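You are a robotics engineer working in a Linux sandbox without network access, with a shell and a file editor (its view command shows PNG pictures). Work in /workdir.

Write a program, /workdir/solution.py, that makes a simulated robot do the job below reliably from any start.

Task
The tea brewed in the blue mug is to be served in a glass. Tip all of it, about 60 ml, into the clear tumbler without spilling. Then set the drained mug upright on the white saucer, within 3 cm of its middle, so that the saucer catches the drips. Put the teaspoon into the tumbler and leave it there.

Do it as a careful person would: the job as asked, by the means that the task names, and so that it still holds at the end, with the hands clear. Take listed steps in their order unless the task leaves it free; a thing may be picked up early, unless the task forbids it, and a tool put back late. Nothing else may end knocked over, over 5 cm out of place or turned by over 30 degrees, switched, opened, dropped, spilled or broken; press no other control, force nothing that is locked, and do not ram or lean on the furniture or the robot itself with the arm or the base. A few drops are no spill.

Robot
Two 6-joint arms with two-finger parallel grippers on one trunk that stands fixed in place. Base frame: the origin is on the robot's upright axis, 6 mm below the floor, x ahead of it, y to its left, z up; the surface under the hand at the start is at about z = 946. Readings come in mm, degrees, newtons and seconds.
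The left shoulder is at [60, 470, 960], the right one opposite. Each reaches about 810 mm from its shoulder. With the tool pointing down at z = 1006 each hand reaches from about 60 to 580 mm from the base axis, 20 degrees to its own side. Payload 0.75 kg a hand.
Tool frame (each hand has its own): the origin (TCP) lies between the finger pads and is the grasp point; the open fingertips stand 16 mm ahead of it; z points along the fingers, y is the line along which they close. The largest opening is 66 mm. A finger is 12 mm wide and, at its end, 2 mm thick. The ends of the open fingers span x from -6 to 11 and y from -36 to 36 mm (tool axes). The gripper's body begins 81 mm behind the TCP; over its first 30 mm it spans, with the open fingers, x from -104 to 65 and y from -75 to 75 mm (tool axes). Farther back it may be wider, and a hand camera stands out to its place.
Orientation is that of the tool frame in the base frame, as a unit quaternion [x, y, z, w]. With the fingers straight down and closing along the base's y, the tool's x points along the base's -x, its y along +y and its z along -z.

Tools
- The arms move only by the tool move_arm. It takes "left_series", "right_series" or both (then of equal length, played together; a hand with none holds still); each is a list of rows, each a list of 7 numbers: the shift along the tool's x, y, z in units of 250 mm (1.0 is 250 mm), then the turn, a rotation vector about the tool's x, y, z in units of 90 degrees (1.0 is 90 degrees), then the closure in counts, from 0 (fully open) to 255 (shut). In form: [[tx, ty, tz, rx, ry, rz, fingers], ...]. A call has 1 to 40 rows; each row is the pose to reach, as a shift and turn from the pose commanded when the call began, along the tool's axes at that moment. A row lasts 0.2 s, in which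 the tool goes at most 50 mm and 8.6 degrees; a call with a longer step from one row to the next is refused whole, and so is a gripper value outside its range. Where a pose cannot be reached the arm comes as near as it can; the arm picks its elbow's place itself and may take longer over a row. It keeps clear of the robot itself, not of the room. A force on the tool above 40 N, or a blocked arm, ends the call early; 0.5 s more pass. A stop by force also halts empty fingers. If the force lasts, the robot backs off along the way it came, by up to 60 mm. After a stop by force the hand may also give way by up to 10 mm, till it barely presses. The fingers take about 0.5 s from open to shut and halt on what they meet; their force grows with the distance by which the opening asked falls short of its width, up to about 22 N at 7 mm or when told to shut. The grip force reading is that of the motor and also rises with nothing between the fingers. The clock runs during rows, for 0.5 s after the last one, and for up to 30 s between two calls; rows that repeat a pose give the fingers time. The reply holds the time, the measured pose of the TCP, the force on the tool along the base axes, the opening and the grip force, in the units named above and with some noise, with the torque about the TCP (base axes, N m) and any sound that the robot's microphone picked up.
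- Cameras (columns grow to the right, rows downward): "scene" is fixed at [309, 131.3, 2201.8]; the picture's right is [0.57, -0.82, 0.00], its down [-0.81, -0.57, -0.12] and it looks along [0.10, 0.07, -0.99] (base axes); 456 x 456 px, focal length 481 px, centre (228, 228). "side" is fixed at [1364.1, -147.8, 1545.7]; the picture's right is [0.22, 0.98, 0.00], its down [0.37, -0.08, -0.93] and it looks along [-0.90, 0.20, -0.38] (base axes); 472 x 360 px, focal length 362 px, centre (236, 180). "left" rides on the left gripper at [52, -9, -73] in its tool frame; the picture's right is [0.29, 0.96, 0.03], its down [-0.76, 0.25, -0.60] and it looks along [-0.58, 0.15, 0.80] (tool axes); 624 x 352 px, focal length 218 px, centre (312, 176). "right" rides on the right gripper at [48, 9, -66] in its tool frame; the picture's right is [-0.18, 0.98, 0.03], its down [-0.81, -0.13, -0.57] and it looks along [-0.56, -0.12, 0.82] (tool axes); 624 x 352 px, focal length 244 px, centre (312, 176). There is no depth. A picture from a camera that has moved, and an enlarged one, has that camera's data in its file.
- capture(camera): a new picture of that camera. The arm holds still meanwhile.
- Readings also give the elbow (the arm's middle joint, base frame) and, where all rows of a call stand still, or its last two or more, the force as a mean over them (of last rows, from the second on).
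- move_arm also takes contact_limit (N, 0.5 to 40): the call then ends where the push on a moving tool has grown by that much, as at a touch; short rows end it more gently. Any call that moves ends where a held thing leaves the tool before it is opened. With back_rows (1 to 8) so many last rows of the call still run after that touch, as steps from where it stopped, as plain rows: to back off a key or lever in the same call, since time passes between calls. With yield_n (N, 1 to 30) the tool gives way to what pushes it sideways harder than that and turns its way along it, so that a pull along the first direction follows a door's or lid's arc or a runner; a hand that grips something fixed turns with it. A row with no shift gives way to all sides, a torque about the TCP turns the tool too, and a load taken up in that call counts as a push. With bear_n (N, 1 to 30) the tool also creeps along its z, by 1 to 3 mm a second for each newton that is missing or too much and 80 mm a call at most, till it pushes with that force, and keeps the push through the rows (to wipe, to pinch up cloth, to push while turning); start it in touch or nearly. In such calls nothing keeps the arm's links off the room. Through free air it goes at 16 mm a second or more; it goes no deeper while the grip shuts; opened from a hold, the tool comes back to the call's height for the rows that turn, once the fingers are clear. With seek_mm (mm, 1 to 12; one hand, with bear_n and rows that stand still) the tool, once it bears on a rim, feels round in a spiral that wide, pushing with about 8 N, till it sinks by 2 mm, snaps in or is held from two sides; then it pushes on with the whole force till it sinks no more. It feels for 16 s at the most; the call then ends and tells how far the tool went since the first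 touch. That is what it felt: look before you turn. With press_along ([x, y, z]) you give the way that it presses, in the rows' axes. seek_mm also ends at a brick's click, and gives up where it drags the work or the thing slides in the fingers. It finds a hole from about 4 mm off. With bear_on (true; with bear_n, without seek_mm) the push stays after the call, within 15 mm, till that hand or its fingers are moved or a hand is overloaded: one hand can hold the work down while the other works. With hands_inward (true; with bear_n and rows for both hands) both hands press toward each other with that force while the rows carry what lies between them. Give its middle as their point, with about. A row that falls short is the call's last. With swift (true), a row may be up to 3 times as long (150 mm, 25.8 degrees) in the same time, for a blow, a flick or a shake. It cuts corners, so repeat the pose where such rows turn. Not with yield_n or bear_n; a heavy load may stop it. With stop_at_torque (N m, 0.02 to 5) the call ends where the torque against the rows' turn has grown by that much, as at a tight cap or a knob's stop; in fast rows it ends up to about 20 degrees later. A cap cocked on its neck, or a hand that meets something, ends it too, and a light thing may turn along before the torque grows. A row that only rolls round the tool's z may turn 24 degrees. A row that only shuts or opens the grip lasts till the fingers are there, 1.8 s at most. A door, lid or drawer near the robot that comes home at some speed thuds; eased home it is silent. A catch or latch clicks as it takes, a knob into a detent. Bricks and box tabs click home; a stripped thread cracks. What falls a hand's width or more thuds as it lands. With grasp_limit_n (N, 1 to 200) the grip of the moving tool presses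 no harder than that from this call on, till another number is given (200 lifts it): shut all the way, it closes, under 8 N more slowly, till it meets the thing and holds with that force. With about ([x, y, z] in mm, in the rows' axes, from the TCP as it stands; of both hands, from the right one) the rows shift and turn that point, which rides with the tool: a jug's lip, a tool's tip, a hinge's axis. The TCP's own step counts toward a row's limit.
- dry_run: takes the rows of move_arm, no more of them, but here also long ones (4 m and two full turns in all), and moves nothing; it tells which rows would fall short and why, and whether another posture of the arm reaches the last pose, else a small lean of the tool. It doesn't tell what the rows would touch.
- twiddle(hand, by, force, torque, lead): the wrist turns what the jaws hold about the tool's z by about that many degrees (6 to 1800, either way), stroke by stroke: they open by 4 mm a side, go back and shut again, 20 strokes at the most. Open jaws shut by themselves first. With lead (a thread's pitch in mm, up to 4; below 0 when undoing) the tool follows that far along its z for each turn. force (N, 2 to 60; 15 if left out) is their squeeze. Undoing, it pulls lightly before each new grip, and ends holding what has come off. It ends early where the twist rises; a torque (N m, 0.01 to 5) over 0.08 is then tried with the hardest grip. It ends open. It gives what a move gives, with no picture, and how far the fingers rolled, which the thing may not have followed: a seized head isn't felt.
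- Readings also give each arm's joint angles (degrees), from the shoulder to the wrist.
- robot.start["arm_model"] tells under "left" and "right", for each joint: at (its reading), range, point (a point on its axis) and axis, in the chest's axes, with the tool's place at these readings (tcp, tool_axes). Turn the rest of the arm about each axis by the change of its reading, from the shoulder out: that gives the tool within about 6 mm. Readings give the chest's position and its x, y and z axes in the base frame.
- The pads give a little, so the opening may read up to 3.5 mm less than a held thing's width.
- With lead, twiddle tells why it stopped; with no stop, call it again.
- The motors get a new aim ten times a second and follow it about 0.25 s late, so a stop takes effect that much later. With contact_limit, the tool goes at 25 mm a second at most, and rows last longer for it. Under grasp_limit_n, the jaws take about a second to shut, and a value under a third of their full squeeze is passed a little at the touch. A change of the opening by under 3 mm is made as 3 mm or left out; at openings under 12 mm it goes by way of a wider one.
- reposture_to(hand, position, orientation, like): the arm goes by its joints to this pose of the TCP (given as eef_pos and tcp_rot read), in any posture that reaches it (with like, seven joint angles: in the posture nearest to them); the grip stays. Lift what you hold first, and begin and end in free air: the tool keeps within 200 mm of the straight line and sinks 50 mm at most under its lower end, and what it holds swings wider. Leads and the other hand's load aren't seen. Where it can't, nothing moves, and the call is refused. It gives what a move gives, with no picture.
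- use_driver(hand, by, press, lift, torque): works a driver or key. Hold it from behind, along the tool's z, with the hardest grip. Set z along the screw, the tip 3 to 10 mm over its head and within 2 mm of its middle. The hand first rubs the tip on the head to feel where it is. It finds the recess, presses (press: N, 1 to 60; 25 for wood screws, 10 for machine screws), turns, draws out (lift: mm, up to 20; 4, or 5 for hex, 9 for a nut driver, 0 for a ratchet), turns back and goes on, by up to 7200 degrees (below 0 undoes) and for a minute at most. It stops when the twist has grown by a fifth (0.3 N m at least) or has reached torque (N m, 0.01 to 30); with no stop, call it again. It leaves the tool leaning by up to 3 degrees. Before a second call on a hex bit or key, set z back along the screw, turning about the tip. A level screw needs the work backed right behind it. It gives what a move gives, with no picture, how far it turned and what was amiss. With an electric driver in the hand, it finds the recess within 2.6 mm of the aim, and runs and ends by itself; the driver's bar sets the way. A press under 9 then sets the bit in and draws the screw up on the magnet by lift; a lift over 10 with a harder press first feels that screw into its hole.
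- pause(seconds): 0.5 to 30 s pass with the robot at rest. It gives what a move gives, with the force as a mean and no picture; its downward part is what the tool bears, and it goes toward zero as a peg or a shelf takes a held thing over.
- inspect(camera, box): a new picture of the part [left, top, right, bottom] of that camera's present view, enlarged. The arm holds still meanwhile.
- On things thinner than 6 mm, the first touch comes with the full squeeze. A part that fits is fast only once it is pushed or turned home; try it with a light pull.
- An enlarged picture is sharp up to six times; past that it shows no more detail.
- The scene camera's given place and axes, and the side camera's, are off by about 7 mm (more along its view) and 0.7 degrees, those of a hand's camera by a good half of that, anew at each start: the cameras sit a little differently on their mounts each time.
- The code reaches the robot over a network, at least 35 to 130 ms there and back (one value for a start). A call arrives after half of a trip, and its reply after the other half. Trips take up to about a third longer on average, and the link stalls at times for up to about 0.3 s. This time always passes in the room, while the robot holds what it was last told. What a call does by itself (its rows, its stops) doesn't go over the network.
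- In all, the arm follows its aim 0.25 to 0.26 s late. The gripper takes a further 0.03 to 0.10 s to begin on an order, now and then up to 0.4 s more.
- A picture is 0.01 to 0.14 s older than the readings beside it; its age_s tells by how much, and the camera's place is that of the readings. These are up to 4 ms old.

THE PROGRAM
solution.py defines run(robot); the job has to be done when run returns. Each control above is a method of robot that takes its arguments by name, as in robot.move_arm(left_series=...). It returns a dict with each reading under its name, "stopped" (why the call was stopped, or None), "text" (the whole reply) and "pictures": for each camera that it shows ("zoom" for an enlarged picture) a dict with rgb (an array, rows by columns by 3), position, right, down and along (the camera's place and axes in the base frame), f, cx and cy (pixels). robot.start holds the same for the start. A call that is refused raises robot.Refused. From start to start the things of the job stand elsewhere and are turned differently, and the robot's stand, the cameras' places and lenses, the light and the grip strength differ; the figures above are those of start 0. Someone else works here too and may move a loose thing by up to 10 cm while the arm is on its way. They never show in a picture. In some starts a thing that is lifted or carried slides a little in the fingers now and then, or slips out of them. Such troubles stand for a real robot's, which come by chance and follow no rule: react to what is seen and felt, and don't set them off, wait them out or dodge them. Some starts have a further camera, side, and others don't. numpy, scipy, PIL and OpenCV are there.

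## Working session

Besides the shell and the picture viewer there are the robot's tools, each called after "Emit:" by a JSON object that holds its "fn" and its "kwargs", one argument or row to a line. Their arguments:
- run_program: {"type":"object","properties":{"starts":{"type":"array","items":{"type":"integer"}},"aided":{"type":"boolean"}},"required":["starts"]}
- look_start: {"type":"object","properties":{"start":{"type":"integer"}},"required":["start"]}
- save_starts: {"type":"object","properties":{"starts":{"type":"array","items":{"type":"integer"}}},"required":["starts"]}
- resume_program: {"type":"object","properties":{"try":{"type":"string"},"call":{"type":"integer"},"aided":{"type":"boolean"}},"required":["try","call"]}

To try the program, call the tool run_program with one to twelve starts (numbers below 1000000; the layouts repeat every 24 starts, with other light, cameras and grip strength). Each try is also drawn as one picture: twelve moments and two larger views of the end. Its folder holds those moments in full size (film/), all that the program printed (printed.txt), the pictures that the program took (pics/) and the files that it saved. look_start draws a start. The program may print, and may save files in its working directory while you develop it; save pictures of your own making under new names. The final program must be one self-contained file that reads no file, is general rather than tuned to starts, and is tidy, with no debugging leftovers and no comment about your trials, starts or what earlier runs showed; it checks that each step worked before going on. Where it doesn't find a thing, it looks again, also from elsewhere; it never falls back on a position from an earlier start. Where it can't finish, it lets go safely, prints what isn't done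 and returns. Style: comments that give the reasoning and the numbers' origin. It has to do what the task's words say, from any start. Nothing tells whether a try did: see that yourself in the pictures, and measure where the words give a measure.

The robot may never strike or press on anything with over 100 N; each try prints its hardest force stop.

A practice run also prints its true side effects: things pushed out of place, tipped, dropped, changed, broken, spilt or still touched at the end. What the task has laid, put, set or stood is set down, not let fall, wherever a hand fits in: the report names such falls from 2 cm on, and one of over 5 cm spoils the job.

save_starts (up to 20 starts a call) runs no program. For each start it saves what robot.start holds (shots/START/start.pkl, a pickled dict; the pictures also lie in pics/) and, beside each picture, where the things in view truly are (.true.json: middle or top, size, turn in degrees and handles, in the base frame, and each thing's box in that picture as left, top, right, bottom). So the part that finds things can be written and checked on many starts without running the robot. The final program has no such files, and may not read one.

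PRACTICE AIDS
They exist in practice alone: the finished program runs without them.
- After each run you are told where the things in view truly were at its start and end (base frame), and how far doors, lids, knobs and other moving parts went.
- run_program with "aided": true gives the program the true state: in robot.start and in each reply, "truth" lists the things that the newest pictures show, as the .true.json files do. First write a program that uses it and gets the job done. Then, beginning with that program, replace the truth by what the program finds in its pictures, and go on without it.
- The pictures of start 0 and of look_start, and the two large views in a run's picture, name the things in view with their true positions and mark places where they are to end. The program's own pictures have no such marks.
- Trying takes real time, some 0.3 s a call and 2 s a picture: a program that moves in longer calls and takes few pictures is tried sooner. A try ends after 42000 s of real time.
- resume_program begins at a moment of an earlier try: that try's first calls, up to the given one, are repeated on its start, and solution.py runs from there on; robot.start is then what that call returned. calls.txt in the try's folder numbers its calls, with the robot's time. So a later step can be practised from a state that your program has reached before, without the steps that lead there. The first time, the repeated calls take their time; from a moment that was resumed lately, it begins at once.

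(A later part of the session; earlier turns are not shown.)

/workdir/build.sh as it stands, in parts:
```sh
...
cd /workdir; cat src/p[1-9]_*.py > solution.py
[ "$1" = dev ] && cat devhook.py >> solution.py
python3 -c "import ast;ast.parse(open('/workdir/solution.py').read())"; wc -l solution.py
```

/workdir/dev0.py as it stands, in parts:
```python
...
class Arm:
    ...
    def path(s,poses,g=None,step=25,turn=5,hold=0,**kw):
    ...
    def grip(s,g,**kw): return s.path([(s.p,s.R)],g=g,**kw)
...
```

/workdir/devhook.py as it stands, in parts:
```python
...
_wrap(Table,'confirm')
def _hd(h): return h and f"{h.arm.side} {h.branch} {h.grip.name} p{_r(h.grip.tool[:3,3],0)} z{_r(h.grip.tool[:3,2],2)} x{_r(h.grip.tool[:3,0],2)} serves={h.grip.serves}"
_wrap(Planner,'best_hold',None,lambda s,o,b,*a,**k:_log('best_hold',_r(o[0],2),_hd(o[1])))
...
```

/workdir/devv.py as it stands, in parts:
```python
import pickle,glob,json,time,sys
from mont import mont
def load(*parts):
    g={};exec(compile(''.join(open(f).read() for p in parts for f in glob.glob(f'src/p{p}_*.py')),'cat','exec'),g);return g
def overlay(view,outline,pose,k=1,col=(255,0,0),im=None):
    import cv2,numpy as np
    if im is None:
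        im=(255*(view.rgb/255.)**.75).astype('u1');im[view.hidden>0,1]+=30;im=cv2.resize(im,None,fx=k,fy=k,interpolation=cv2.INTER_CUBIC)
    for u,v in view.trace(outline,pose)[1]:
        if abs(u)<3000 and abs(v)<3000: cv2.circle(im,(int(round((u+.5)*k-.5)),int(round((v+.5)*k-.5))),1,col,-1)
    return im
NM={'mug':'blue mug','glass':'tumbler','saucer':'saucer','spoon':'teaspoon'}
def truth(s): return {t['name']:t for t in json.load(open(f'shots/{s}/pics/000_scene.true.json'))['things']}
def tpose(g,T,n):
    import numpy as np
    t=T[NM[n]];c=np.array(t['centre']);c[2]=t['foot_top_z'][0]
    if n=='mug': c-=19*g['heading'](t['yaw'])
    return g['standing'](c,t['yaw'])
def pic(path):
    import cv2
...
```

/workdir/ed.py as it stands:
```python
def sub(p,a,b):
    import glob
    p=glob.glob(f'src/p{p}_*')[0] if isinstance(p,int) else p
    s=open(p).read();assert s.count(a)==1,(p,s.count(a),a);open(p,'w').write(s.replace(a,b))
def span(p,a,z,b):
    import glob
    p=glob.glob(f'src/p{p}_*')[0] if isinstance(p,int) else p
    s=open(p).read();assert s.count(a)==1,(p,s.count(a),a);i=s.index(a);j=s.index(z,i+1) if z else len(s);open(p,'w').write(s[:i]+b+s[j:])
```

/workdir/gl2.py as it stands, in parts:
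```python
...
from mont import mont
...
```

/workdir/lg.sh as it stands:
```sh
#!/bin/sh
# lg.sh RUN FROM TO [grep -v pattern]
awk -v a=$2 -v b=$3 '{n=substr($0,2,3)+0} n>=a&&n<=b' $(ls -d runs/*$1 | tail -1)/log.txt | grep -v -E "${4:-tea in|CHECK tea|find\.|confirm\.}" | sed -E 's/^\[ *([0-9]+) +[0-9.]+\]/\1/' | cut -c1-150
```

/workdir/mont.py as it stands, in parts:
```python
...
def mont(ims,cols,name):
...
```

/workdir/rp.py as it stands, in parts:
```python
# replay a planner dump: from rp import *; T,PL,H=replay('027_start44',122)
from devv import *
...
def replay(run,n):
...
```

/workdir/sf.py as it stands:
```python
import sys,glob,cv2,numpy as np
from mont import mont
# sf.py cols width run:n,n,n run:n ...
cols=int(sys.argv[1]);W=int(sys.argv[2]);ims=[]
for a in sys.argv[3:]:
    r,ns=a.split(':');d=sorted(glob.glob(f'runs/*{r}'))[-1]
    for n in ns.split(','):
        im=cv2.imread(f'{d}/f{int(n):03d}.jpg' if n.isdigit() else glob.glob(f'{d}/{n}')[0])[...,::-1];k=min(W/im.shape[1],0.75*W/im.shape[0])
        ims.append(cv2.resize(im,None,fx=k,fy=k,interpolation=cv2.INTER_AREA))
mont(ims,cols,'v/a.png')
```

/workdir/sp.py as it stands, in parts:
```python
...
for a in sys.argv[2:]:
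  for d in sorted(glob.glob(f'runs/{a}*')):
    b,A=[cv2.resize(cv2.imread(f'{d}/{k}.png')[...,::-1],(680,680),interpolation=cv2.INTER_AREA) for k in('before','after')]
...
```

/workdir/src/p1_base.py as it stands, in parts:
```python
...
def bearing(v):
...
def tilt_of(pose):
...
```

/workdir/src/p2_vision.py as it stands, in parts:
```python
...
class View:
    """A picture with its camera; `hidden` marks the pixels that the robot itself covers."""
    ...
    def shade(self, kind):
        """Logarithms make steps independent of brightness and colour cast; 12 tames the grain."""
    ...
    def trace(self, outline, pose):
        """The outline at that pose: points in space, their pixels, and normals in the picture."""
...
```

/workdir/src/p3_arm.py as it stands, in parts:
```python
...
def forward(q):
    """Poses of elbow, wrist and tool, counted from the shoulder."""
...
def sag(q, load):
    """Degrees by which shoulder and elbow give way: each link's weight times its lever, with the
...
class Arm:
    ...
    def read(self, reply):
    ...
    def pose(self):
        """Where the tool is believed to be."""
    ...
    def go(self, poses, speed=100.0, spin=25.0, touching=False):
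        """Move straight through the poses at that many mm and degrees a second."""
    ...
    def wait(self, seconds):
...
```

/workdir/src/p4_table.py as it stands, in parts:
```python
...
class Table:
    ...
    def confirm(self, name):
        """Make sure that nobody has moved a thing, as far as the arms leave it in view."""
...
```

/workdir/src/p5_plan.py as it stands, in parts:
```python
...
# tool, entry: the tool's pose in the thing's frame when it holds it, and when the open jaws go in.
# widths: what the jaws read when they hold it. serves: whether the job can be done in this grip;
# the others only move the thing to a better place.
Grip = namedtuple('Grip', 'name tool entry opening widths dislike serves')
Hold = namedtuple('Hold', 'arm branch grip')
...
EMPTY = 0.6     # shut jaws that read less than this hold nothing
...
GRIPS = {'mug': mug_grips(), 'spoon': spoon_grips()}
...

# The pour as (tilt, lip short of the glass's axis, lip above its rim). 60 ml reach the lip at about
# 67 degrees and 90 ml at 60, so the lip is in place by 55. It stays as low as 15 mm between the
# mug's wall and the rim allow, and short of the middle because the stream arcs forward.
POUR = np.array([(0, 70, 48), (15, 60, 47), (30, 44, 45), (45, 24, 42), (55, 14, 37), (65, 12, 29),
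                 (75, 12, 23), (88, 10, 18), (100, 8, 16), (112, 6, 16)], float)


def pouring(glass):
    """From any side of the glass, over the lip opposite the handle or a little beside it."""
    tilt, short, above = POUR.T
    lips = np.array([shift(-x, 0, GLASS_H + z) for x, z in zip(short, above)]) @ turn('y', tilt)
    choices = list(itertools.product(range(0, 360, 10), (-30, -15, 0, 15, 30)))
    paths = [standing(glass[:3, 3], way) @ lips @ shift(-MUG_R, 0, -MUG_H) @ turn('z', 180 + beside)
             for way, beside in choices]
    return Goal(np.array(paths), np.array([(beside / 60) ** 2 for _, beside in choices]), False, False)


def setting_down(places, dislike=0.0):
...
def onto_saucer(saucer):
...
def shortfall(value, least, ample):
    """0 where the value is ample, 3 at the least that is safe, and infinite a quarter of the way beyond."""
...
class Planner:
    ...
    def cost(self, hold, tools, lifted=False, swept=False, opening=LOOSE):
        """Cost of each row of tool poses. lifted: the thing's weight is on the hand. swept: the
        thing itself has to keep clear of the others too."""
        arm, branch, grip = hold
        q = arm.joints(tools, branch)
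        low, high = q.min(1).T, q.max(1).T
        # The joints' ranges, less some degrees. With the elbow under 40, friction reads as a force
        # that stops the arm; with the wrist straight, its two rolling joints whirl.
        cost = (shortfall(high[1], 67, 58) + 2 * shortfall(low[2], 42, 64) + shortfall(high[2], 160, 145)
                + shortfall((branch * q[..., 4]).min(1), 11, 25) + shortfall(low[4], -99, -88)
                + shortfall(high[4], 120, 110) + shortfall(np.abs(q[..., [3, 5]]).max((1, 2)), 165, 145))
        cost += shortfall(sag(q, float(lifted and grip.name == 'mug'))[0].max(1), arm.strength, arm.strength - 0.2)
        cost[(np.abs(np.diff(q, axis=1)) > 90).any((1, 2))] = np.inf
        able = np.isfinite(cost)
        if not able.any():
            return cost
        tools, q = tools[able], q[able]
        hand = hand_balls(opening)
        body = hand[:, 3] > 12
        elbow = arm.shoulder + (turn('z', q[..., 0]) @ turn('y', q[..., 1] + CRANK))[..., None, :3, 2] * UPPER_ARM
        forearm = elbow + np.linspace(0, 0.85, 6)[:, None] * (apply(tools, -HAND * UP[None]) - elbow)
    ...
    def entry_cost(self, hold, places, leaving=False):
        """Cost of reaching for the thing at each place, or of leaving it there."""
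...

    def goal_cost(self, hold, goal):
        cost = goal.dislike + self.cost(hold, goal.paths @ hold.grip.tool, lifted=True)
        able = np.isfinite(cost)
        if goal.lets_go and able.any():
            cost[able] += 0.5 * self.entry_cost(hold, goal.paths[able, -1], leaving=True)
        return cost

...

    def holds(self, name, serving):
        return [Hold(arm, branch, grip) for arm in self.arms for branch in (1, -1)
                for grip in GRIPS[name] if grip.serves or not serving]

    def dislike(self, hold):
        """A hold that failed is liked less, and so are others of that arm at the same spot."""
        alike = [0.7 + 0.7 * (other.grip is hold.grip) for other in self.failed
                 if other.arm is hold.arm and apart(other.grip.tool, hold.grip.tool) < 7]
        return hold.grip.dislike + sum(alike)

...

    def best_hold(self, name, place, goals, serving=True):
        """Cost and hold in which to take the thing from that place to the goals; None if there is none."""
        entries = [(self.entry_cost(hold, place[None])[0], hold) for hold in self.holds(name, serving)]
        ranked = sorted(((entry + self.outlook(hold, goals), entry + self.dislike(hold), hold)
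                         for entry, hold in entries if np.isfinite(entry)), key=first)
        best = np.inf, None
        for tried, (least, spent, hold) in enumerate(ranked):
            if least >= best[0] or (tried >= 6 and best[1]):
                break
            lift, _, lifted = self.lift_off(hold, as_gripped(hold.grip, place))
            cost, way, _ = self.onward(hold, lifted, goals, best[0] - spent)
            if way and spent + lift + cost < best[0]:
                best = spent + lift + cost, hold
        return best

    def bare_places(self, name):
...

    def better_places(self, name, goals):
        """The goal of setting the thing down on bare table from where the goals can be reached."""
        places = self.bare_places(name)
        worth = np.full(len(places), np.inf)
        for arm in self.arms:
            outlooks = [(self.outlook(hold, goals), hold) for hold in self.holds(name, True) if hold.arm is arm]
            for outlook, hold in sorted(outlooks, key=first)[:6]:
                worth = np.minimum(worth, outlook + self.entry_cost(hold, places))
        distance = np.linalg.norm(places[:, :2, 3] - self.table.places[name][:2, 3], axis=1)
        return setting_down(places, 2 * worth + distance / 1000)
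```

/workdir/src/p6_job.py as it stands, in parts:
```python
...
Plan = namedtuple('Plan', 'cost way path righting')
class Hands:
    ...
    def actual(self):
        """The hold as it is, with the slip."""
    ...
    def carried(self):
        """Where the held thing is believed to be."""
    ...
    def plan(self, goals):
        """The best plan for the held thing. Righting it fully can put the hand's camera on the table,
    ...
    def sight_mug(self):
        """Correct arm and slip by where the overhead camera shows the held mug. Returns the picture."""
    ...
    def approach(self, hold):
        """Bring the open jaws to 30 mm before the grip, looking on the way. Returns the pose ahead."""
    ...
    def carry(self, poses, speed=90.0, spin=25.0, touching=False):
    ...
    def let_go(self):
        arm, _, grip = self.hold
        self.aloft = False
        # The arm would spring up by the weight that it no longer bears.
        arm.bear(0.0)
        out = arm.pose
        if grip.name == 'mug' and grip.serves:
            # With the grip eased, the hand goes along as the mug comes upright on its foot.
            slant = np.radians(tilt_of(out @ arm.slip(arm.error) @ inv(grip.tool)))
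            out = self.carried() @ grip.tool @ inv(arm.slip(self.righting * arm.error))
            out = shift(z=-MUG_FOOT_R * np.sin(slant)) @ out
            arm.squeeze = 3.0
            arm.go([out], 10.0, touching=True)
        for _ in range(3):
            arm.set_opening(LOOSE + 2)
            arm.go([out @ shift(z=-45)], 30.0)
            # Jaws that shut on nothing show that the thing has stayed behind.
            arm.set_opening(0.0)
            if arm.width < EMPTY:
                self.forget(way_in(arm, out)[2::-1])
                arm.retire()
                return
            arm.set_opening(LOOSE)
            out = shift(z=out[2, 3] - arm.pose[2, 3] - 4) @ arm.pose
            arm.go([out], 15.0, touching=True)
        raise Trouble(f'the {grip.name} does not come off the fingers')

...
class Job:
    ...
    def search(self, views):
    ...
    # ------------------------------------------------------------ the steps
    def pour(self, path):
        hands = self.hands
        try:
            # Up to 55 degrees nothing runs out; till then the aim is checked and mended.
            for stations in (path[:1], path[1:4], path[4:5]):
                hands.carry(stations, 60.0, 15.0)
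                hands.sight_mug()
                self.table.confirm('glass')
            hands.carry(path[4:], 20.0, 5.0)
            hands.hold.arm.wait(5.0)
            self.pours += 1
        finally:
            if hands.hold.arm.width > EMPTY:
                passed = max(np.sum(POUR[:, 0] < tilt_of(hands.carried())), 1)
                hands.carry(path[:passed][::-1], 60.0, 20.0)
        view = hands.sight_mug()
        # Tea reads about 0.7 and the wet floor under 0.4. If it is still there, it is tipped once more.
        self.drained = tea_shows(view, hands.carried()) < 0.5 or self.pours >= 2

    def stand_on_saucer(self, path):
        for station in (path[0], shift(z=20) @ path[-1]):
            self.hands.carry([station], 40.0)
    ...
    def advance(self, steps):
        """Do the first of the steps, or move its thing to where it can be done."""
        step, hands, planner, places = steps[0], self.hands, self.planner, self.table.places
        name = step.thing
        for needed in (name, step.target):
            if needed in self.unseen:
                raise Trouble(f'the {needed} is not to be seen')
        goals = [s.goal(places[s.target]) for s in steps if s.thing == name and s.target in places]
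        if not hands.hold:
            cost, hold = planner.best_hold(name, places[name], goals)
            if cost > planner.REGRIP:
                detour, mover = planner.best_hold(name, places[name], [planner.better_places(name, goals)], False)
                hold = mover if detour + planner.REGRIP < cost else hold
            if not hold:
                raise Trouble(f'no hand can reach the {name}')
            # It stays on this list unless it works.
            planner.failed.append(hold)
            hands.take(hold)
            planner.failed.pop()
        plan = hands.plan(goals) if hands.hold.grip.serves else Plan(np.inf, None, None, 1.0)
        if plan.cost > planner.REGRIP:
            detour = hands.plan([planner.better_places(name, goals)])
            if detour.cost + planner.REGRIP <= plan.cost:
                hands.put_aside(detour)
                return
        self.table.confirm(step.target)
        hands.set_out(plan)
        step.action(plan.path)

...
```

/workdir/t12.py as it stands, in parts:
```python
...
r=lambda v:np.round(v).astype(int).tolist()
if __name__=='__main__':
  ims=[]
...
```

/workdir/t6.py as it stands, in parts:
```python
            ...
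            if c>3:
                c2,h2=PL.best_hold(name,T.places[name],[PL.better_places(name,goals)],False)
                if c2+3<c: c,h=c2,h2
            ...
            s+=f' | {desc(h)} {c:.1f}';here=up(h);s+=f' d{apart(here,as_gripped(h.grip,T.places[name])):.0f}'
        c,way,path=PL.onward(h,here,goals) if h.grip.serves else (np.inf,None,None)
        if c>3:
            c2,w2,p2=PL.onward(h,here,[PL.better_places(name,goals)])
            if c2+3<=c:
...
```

View /workdir/v/a.png

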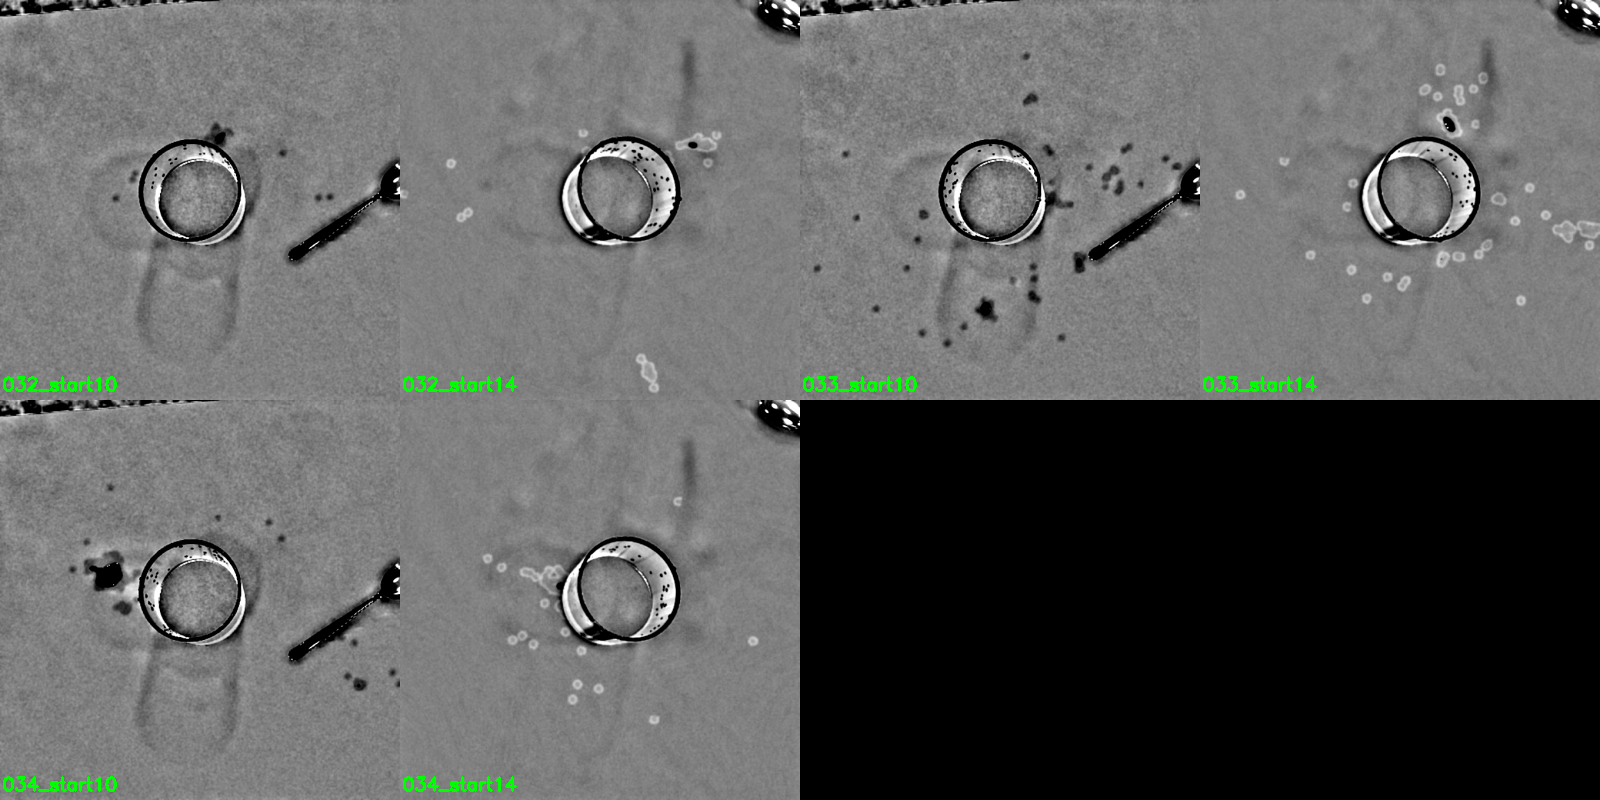

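```bash
cd /workdir && cp -r src src_bak3
cat > /tmp/e.py <<'E'
from ed import *
span(5,"# The pour as (tilt","def pouring",'''# The pour as (tilt, lip short of the glass's axis, lip above its rim). 60 ml reach the lip at about
# 67 degrees and 90 ml at 60, so the lip is in place by 55. It stays as low as 14 mm between the
# mug's wall and the rim allow, and a little short of the middle because a full stream arcs forward.
POUR = np.array([(0, 70, 48), (15, 60, 47), (30, 43, 46), (45, 21, 43), (55, 9, 39), (65, 7, 31),
                 (75, 7, 24), (88, 5, 19), (100, 3, 17), (112, 1, 17)], float)


''')
sub(5,'''# widths: what the jaws read when they hold it. serves: whether the job can be done in this grip;
# the others only move the thing to a better place.
Grip = namedtuple('Grip', 'name tool entry opening widths dislike serves')''','''# widths: what the jaws read when they hold it. firm: whether the thing can be tipped in this grip;
# the others only do to set it down elsewhere.
Grip = namedtuple('Grip', 'name tool entry opening widths dislike firm')''')
sub(5,'''    def goal_cost(self, hold, goal):
''','''    def goal_cost(self, hold, goal):
        if not (hold.grip.firm or goal.rights_itself):
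            return np.full(len(goal.paths), np.inf)
''')
span(5,"    def holds(self","    def dislike",'''    def holds(self, name):
        return [Hold(*choice) for choice in itertools.product(self.arms, (1, -1), GRIPS[name])]

''')
sub(5,"def best_hold(self, name, place, goals, serving=True):","def best_hold(self, name, place, goals):")
sub(5,"self.holds(name, serving)]","self.holds(name)]")
span(5,"    def better_places",None,'''    def better_places(self, name, goals):
        """The goal of setting the thing down on bare table from where the goals can be reached.
        As a last resort any place will do, the nearer to the goal the better: a new grip opens new ways."""
        places = self.bare_places(name)

        def distances(pose):
            return np.linalg.norm(places[:, :2, 3] - pose[:2, 3], axis=1)

        worth = 3 * self.REGRIP + distances(goals[0].paths[0, -1]) / 100
        for arm, firm in itertools.product(self.arms, (True, False)):
            outlooks = [(self.outlook(hold, goals), hold) for hold in self.holds(name)
                        if hold.arm is arm and hold.grip.firm == firm]
            for outlook, hold in sorted(outlooks, key=first)[:6]:
                if outlook < worth.max():
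                    worth = np.minimum(worth, outlook + self.entry_cost(hold, places))
        return setting_down(places, 2 * worth + distances(self.table.places[name]) / 1000)


''')
span(5,"        # The joints' ranges, less some","        cost[(np.abs(np.diff",'''        load = float(lifted and grip.name == 'mug')
        # The joints' ranges, less some degrees. With the elbow under 40, friction reads as a force
        # that stops the arm. With the wrist straight its two rolling joints whirl, and it may come
        # nearer to that when it makes up for a mug that slides.
        cost = (shortfall(high[1], 67, 58) + 2 * shortfall(low[2], 42, 64) + shortfall(high[2], 160, 145)
                + shortfall((branch * q[..., 4]).min(1), 11 + 3 * load, 25 + 7 * load)
                + shortfall(low[4], -99, -88) + shortfall(high[4], 120, 110)
                + shortfall(np.abs(q[..., [3, 5]]).max((1, 2)), 165, 145)
                + shortfall(sag(q, load)[0].max(1), arm.strength, arm.strength - 0.2))
''')
sub(6,"grip.name == 'mug' and grip.serves","grip.name == 'mug' and grip.firm")
sub(6,"[planner.better_places(name, goals)], False)","[planner.better_places(name, goals)])")
sub(6,"plan = hands.plan(goals) if hands.hold.grip.serves else Plan(np.inf, None, None, 1.0)","plan = hands.plan(goals)")
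span(6,"    def pour(self, path):","        view = hands.sight_mug()",'''    def pour(self, path):
        hands, arm = self.hands, self.hands.hold.arm
        tools = path @ hands.actual().grip.tool
        try:
            # Up to 55 degrees nothing runs out; till then the aim is checked and mended.
            for begin, end in ((0, 1), (1, 4), (4, 5)):
                hands.carry(path[begin:end], 60.0, 15.0)
                hands.sight_mug()
                self.table.confirm('glass')
                tools[end:] = path[end:] @ hands.actual().grip.tool
            hands.carry(path[4:5], 30.0, 10.0)
            # Then briskly: a trickle would cling to the mug's wall and break into drops that splash.
            hands.carry(path[5:], 120.0, 30.0)
            arm.wait(5.0)
            self.pours += 1
        finally:
            # The hand goes back the way it came, which is known to be free.
            if arm.width > EMPTY:
                passed = max(np.sum(POUR[:, 0] < tilt_of(hands.carried())), 1)
                arm.go(tools[:passed][::-1], 60.0, 20.0)
''')
sub('devhook.py',"serves={h.grip.serves}","serves={h.grip.firm}")
s=open('t6.py').read().replace("if h.grip.serves else (np.inf,None,None)","").replace('.serves','.firm').replace("goals)],False)","goals)])");open('t6.py','w').write(s)
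E
PYTHONPATH=. python3 /tmp/e.py; cat > t14.py <<'E'
from rp import *
for n in (73,122,137):
    T,PL,H=replay('027_start44',n);t0=time.time()
    goals=[pouring(T.places['glass'])]*(n<100)+[onto_saucer(T.places['saucer'])]
    for g in (goals,[PL.better_places('mug',goals)]):
        p=H.plan(g);print(n,p.cost,p.righting,p.way and (len(p.way),p.path[-1][:2,3],bearing(p.path[0][:3,0])),time.time()-t0)
E
python3 t14.py; ./t6.sh mug
```

```text
73 4.900827902124039 1.0 (3, array([505.8,  24.5]), np.float64(180.0)) 0.7805092334747314
73 7.987691680270355 0.0 (1, array([380., 240.]), np.float64(-120.00000000000001)) 0.8894038200378418
122 inf 0.0 None 0.5523378849029541
122 30.788432224933807 0.0 (2, array([500., 200.]), np.float64(180.0)) 0.624561071395874
137 inf 0.0 None 0.5309593677520752
137 31.107060542504463 0.0 (1, array([500., 200.]), np.float64(180.0)) 0.578486442565918
0 o1 | l+1 x-40 z(-0.32,0.56) X 3.1 d25 ASIDE [500. 400.] -90 1.0 | l+1 x67 z(-0.17,0.87) 0.8 d0 >2 0.6 >1 0.3 3s
1 o0 | r+1 x68 z(-0.05,0.84) 2.5 d0 ASIDE [340. 160.] -90 1.8 | l+1 x67 z(-0.17,0.87) 0.7 d0 >1 0.4 >1 0.3 3s
2 o0 | r+1 x65 z(-0.34,0.77) 5.9 d100 >2 2.1 >1 0.5 2s
3 o0 | l+1 x68 z(-0.09,0.78) 2.3 d25 >1 0.5 >1 0.5 0s
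4 o0 | l+1 x66 z(-0.22,0.75) 2.2 d25 >1 0.5 >1 0.4 0s
5 o0 | r+1 x69 z(-0.01,0.89) 1.6 d25 >1 0.7 >1 0.4 1s
6 o1 | r+1 x65 z(-0.32,0.83) 1.1 d0 >1 0.4 >1 0.3 1s
7 o0 | r+1 x66 z(-0.22,0.75) 3.9 d100 >1 1.5 >1 0.4 2s
8 o1 | r+1 x65 z(-0.34,0.77) 2.4 d55 >1 0.9 >1 0.4 1s
9 o2 | r+1 x68 z(-0.05,0.84) 3.6 d40 ASIDE [380. 120.] -90 2.3 | l+1 x67 z(-0.20,0.82) 2.4 d0 >1 2.0 >1 1.9 5s
10 o1 | r+1 x69 z(-0.01,0.89) 1.8 d25 >2 0.5 >1 0.3 1s
11 o0 | l+1 x67 z(-0.17,0.87) 2.3 d75 >1 0.7 >1 0.3 0s
12 o0 | r+1 x67 z(-0.20,0.82) 9.9 d25 ASIDE [500.   0.] -120 9.3 | l+1 x68 z(-0.05,0.84) 4.1 d25 >1 3.3 ASIDE [420.   0.] -120 0.8 | r+1 x67 z(-0.17,0.87) 0.5 d0 >1 0.3 8s
13 o1 | r+1 x69 z(-0.01,0.89) 2.0 d25 >2 0.7 >1 0.3 1s
14 o2 | l+1 x67 z(-0.17,0.87) 0.7 d25 >1 0.5 >1 0.4 1s
15 o1 | l+1 x71 z(0.14,0.88) 3.5 d55 >1 0.7 >1 0.4 2s
16 o1 | r+1 x69 z(-0.01,0.89) 5.3 d100 >1 2.9 >2 0.4 3s
17 o0 | l+1 x71 z(0.14,0.88) 3.0 d55 >1 0.5 >1 0.3 0s
18 o0 | l+1 x71 z(0.14,0.88) 4.0 d75 >1 0.5 >1 0.3 1s
19 o0 | r+1 x65 z(-0.32,0.83) 1.4 d25 >1 0.6 >2 0.4 1s
20 o0 | r+1 x66 z(-0.22,0.75) 8.8 d55 ASIDE [500.   0.] -120 7.2 | l+1 x67 z(-0.17,0.87) 3.9 d25 >1 3.6 ASIDE [460.   0.] -120 1.0 | r+1 x67 z(-0.17,0.87) 0.5 d0 >1 0.3 6s
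21 o0 | r+1 x67 z(-0.17,0.87) 3.0 d25 ASIDE [340. 160.] -90 2.5 | l+1 x67 z(-0.20,0.82) 0.9 d0 >1 0.5 >1 0.4 4s
22 o2 | r+1 x65 z(-0.34,0.77) 1.5 d0 >1 0.7 >1 0.4 1s
23 o0 | r+1 x65 z(-0.34,0.77) 1.9 d25 >2 0.9 >2 0.5 1s
```

```bash
cd /workdir && ./lg.sh 027_start19 86 115 'tea in|CHECK tea|find\.|move|swing' | cut -c1-120; ./lg.sh 027_start27 112 156 'tea in|CHECK tea|blue|pale|dark' | cut -c1-120
```

```text
86 find spoon ('[423.9 201.5 940.0]', '75.5', 'above', '6.1')
86 == advance
86 best_hold inf None
86 best_hold 4.24 left 1 spoon p[9 7 18] z[0 -0.67 -0.74] x[-1.0 0 0] serves=True
86 HOLD left 1 spoon p[9 7 18] z[0 -0.67 -0.74] x[-1.0 0 0] serves=True
86 == take
90   fit 41 confirm.examine v1.00 s0.83 detail [1.3 -0.3 6.2 0 0 -0.1]
90   fit 42 approach.sight_ahead v0.92 s0.47 detail [-2.8 2.4 4.2 1.3 0.6 0.7]
90   learn left d [1.7 -11.2 -4.1 -1.9 0.3 -0.7] res [-0.3 0.6 0.6 -0.6 1.0 0.0] slip  sc 4.9
93   fit 43 confirm.examine v1.00 s0.89 detail [1.1 -0.4 5.4 0 0 -0.2]
93   fit 44 approach.sight_ahead v0.89 s0.46 detail [-0.1 -4.0 -2.8 1.7 0.7 -1.2]
93   learn left d [-14.1 -17.9 -2.7 -0.5 0 0.5] res [-0.2 0.6 0.1 1.1 0.7 -0.8] slip  sc 4.1
94  open 28.0 28.1
97   fit 45 confirm.examine v1.00 s0.82 detail [1.0 -0.3 4.4 0 0 -0.2]
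97   fit 46 approach.sight_ahead v0.69 s0.45 detail [-1.1 2.6 0.9 -0.2 0.1 1.5]
97 TROUBLE in take the left hand does not see the spoon where it should be
100  open 66.0 65.9
101 == survey
103 find saucer ('[407.2 -193.1 940.0]', '0', 'above', '1.1')
104 find glass ('[620.6 -147.0 940.0]', '0.0', 'above', '0.5')
106 find mug ('[409.0 -194.1 946.0]', '-47.6', 'above', '2.6')
107 find spoon ('[423.9 201.4 940.0]', '75.6', 'above', '5.5')
107 == advance
107 best_hold inf None
107 best_hold 5.15 left 1 spoon p[0 7 18] z[0.24 -0.65 -0.72] x[0.97 0.16 0.18] serves=True
107 HOLD left 1 spoon p[0 7 18] z[0.24 -0.65 -0.72] x[0.97 0.16 0.18] serves=True
107 == take
111   fit 52 confirm.examine v1.00 s0.85 detail [1.1 -0.3 5.4 0 0 -0.1]
111   fit 53 approach.sight_ahead v0.76 s0.31 detail [2.6 -0.7 0.4 1.9 0.2 -4.2]
114   fit 54 confirm.examine v1.00 s0.85 detail [1.1 -0.4 5.2 0 0 -0.2]
114   fit 55 approach.sight_ahead v0.83 s0.44 detail [1.1 -1.2 -0.1 -0.2 1.0 0.8]
114 TROUBLE in take the left hand does not see the spoon where it should be
112  move l 10 at [380 560 1180] off [-0.1 -0.8 0.2 0 -0.4 0] q [10 0 67 15 111 -110] w 0.0 
113  open 66.0 65.7
114  swing l at [299 471 1158] off [-2.0 0.7 0.2 0.2 0.2 0.3] q [4 -21 92 0 105 -3]
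114 == survey
116 find saucer ('[433.5 155.9 940.0]', '0.0', 'above', '-2.2')
117 find glass ('[576.2 406.7 940.0]', '0', 'above', '3.1')
119 find mug ('[433.2 158.6 946.0]', '-89.9', 'above', '1.0')
120   fit 45 find.examine v1.00 s0.52 detail [-0.2 1.5 0 0 0 -0.7]
121   fit 46 find.examine v1.00 s0.08 detail [-0.1 1.5 0.3 0 0 1.8]
122   fit 47 find.examine v1.00 s0.20 detail [-0.8 -0.3 0.7 0 0 0.8]
122 find spoon False
123  move l 13 at [243 624 1178] off [0.6 0.4 -1.8 -0.4 0.2 -0.3] q [44 -17 85 0 109 -3] w 65.7 
124  move r 13 at [243 -626 1180] off [-1.0 -1.2 0.2 0.5 -0.3 0.4] q [-41 -18 85 0 113 -1] w 66.1 
129   fit 48 find.examine v1.00 s0.57 detail [0.5 1.4 -1.3 0 0 -0.6]
130   fit 49 find.examine v1.00 s0.07 detail [-0.4 -0.9 -0.5 0 0 -1.2]
131   fit 50 find.examine v1.00 s0.15 detail [-0.7 0.4 0.8 0 0 0.7]
132   fit 51 find.examine v0.00 s0.00 detail [0 0 0 0 0 0.0]
133   fit 52 find.examine v1.00 s0.55 detail [-0.4 1.9 -1.3 0 0 -0.7]
134   fit 53 find.examine v0.00 s0.00 detail [0 0 0 0 0 0.0]
135   fit 54 find.examine v1.00 s0.20 detail [1.2 -0.1 -1.2 0 0 1.2]
136   fit 55 find.examine v1.00 s0.08 detail [1.3 0.3 -0.4 0 0 4.0]
137   fit 56 find.examine v1.00 s0.39 detail [1.4 3.1 -4.0 0 0 1.5]
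138   fit 57 find.examine v0.00 s0.00 detail [0 0 0 0 0 0.0]
139   fit 58 find.examine v0.00 s0.00 detail [0 0 0 0 0 0.0]
140   fit 59 find.examine v0.00 s0.00 detail [0 0 0 0 0 0.0]
140 find spoon False
141  move l 19 at [270 351 1179] off [3.2 -0.3 -0.9 0 0 0.2] q [-27 -20 87 0 109 -4] w 65.7 
142  move r 19 at [267 -349 1182] off [-1.0 0.7 1.6 0.1 -0.3 0.3] q [30 -18 85 0 113 0] w 66.1 
147   fit 60 find.examine v1.00 s0.53 detail [-0.2 2.1 -0.8 0 0 -0.7]
148   fit 61 find.examine v1.00 s0.10 detail [0.5 -0.6 2.7 0 0 1.8]
149   fit 62 find.examine v1.00 s0.14 detail [-1.6 0.6 1.0 0 0 1.5]
150   fit 63 find.examine v0.00 s0.00 detail [0 0 0 0 0 0.0]
151   fit 64 find.examine v1.00 s0.55 detail [-0.4 0 2.2 0 0 -0.9]
152   fit 65 find.examine v0.00 s0.00 detail [0 0 0 0 0 0.0]
153   fit 66 find.examine v1.00 s0.62 detail [0.4 -6.2 8.8 0 0 -1.3]
153 find spoon ('[461.5 559.9 940.0]', '-61.3', 'above', '8.8')
154  swing l at [298 469 1158] off [-2.2 -0.7 0.3 0.1 0.1 -0.2] q [3 -21 92 0 105 -3]
155  swing r at [298 -470 1158] off [-1.7 0.3 0.6 -0.3 0.3 0.3] q [0 -19 91 0 109 0]
155 == advance
155 best_hold 1.11 left 1 spoon p[-31 0 15] z[0.47 0 -0.88] x[0.88 0 0.47] serves=True
155 HOLD left 1 spoon p[-31 0 15] z[0.47 0 -0.88] x[0.88 0 0.47] serves=True
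155 == take
156  swing l at [411 590 1179] off [0.5 0.3 -1.2 0.2 -0.1 -0.1] q [36 5 65 -30 106 -100]
```

```bash
cd /workdir && grep -B2 "does not see" runs/026_start[26]/log.txt | cut -c1-140; python3 sf.py 3 520 027_start19:42,44,46,53,55 027_start27:45,48,66
```

```text
runs/026_start2/log.txt-[ 88  114.0]   fit 39 confirm.examine v0.12 s0.08 detail [0 -0.1 -0.1 0 0 0]
runs/026_start2/log.txt-[ 88  114.0]   fit 40 approach.sight_ahead v0.36 s0.05 detail [-0.1 -5.4 -1.2 0.1 0 0.1]
runs/026_start2/log.txt:[ 88  114.0] TROUBLE in take the left hand does not see the spoon where it should be
--
runs/026_start6/log.txt-[ 81  105.8]   fit 37 confirm.examine v0.15 s0.06 detail [0.1 0.5 -0.2 0 0 -0.4]
runs/026_start6/log.txt-[ 81  105.8]   fit 38 approach.sight_ahead v0.59 s0.00 detail [0 0 0 0 0 0.0]
runs/026_start6/log.txt:[ 81  105.8] TROUBLE in take the right hand does not see the spoon where it should be
```

View /workdir/v/a.png

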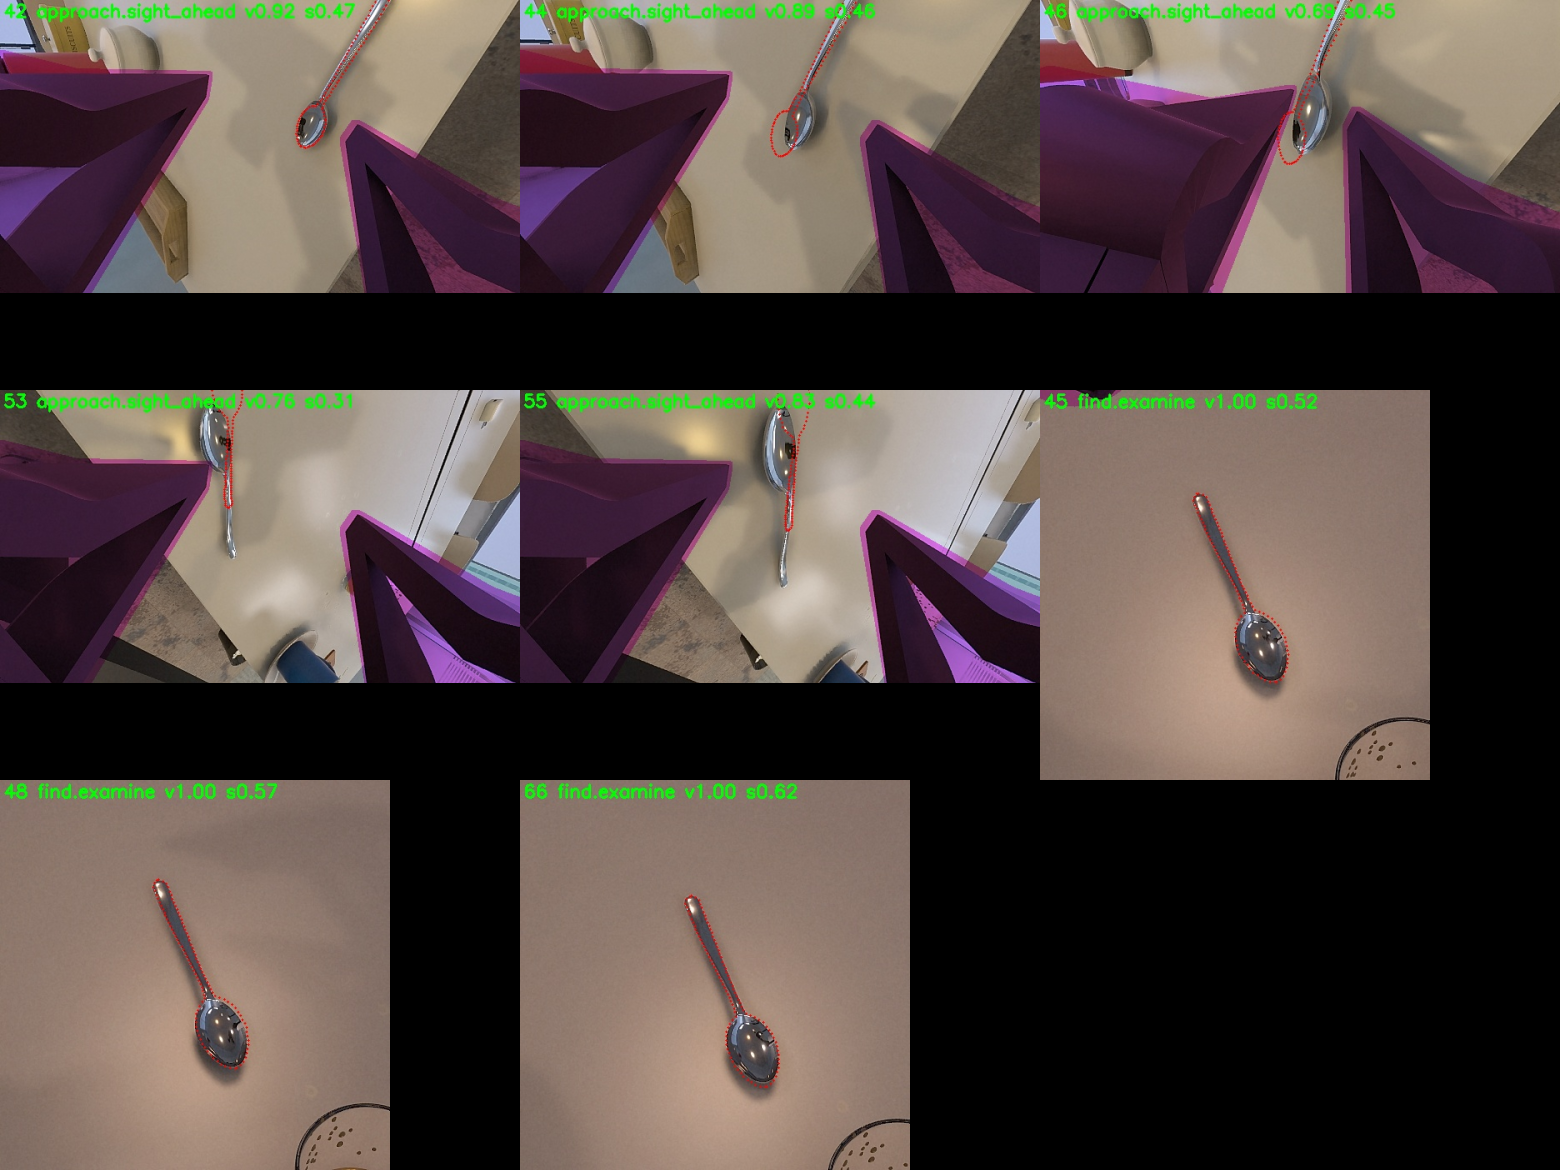

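```bash
cd /workdir && cat > t15.py <<'E'
from devv import *
import re
G=load(1,2,3,4);globals().update(G)
def cases(prefixes):
    out=[]
    for d in sorted(sum([glob.glob(f'runs/{a}*') for a in prefixes],[])):
        for l in open(d+'/log.txt'):
            m=re.search(r'fit (\d+) approach.sight_ahead v([\d.]+) s([\d.]+) detail',l)
            if m: out.append((d,int(m[1]),float(m[2]),float(m[3])))
    return out
def get(d,n):
    h=pickle.load(open(f'{d}/h{n:03d}.pkl','rb'));v=View(h['rgb'],h['pose'],h['f'],h['centre']);v.hidden=h['hidden'];return v,h['places']['spoon']
if __name__=='__main__':
    C=cases(['022','023','025','026','027']);print(len(C),np.percentile([c[3] for c in C],[2,5,10,25,50,75]))
    ims=[]
    for d,n,vv,s in [c for c in sorted(C,key=lambda c:c[3]) if c[3]>.15][:24:2]:
        v,P=get(d,n);c=v.trace(spoon_outline,P)[1].mean(0);u=int(np.clip(c[0]-90,0,624-180))
        b=v.shade('brown');b=np.median(b[v.hidden==0])-b
        row=[v.rgb,np.dstack([v.shade('detail')*255]*3),np.dstack([np.clip(60+b*500,0,255)]*3)]
        im=np.ascontiguousarray(np.hstack([r[:260,u:u+180] for r in row]).astype('u1'));cv2.putText(im,f'{d[5:]} {n} {s}',(2,250),0,.5,(0,255,0),1);ims.append(im)
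    mont(ims,3,'v/a.png')
E
python3 t15.py
```

```text
283 [0.31  0.492 0.572 0.67  0.78  0.89 ]Traceback (most recent call last):
  File "/workdir/t15.py", line 17, in <module>
    v,P=get(d,n);c=v.trace(spoon_outline,P)[1].mean(0);u=int(np.clip(c[0]-90,0,624-180))
        ~~~^^^^^
  File "/workdir/t15.py", line 12, in get
    h=pickle.load(open(f'{d}/h{n:03d}.pkl','rb'));v=View(h['rgb'],h['pose'],h['f'],h['centre']);v.hidden=h['hidden'];return v,h['places']['spoon']
                  ~~~~^^^^^^^^^^^^^^^^^^^^^^^^^^
FileNotFoundError: [Errno 2] No such file or directory: 'runs/023_start8/h050.pkl'
```

View /workdir/v/a.png

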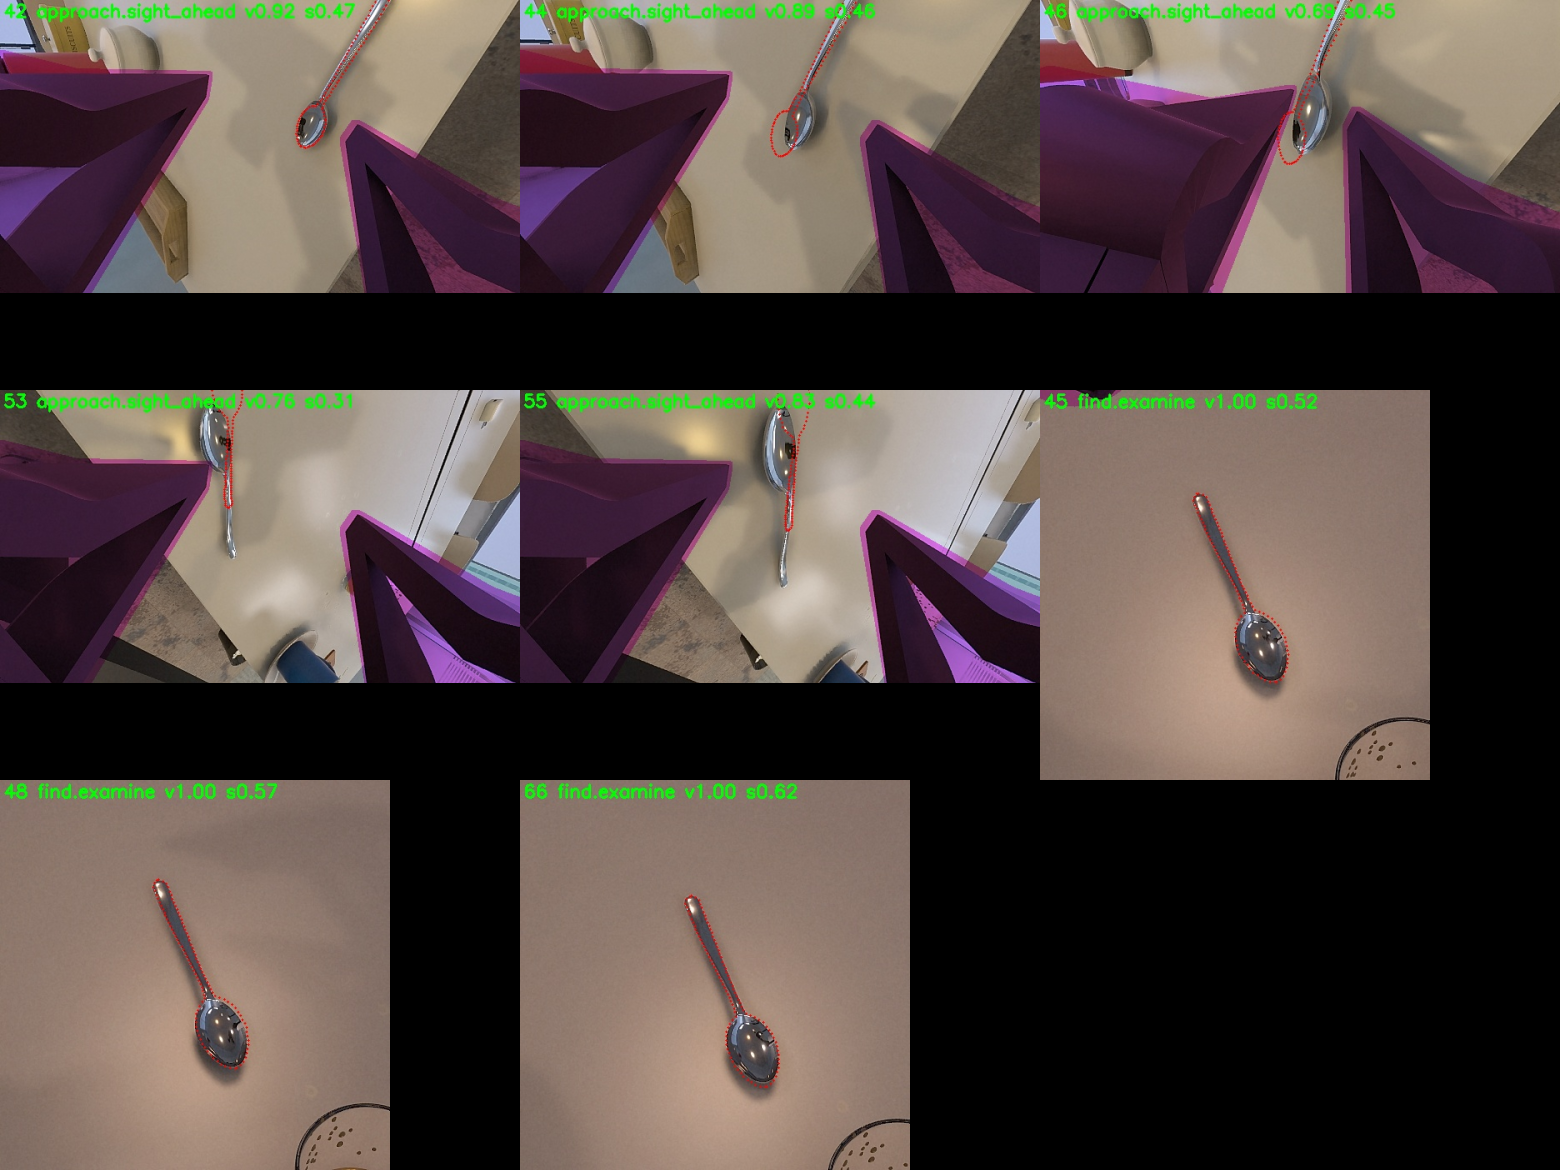

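```bash
cd /workdir && sed -i "s/h{n:03d}.pkl/h{n-1:03d}.pkl/" t15.py && python3 t15.py && echo ok
```

```text
283 [0.31  0.492 0.572 0.67  0.78  0.89 ]
ok
```

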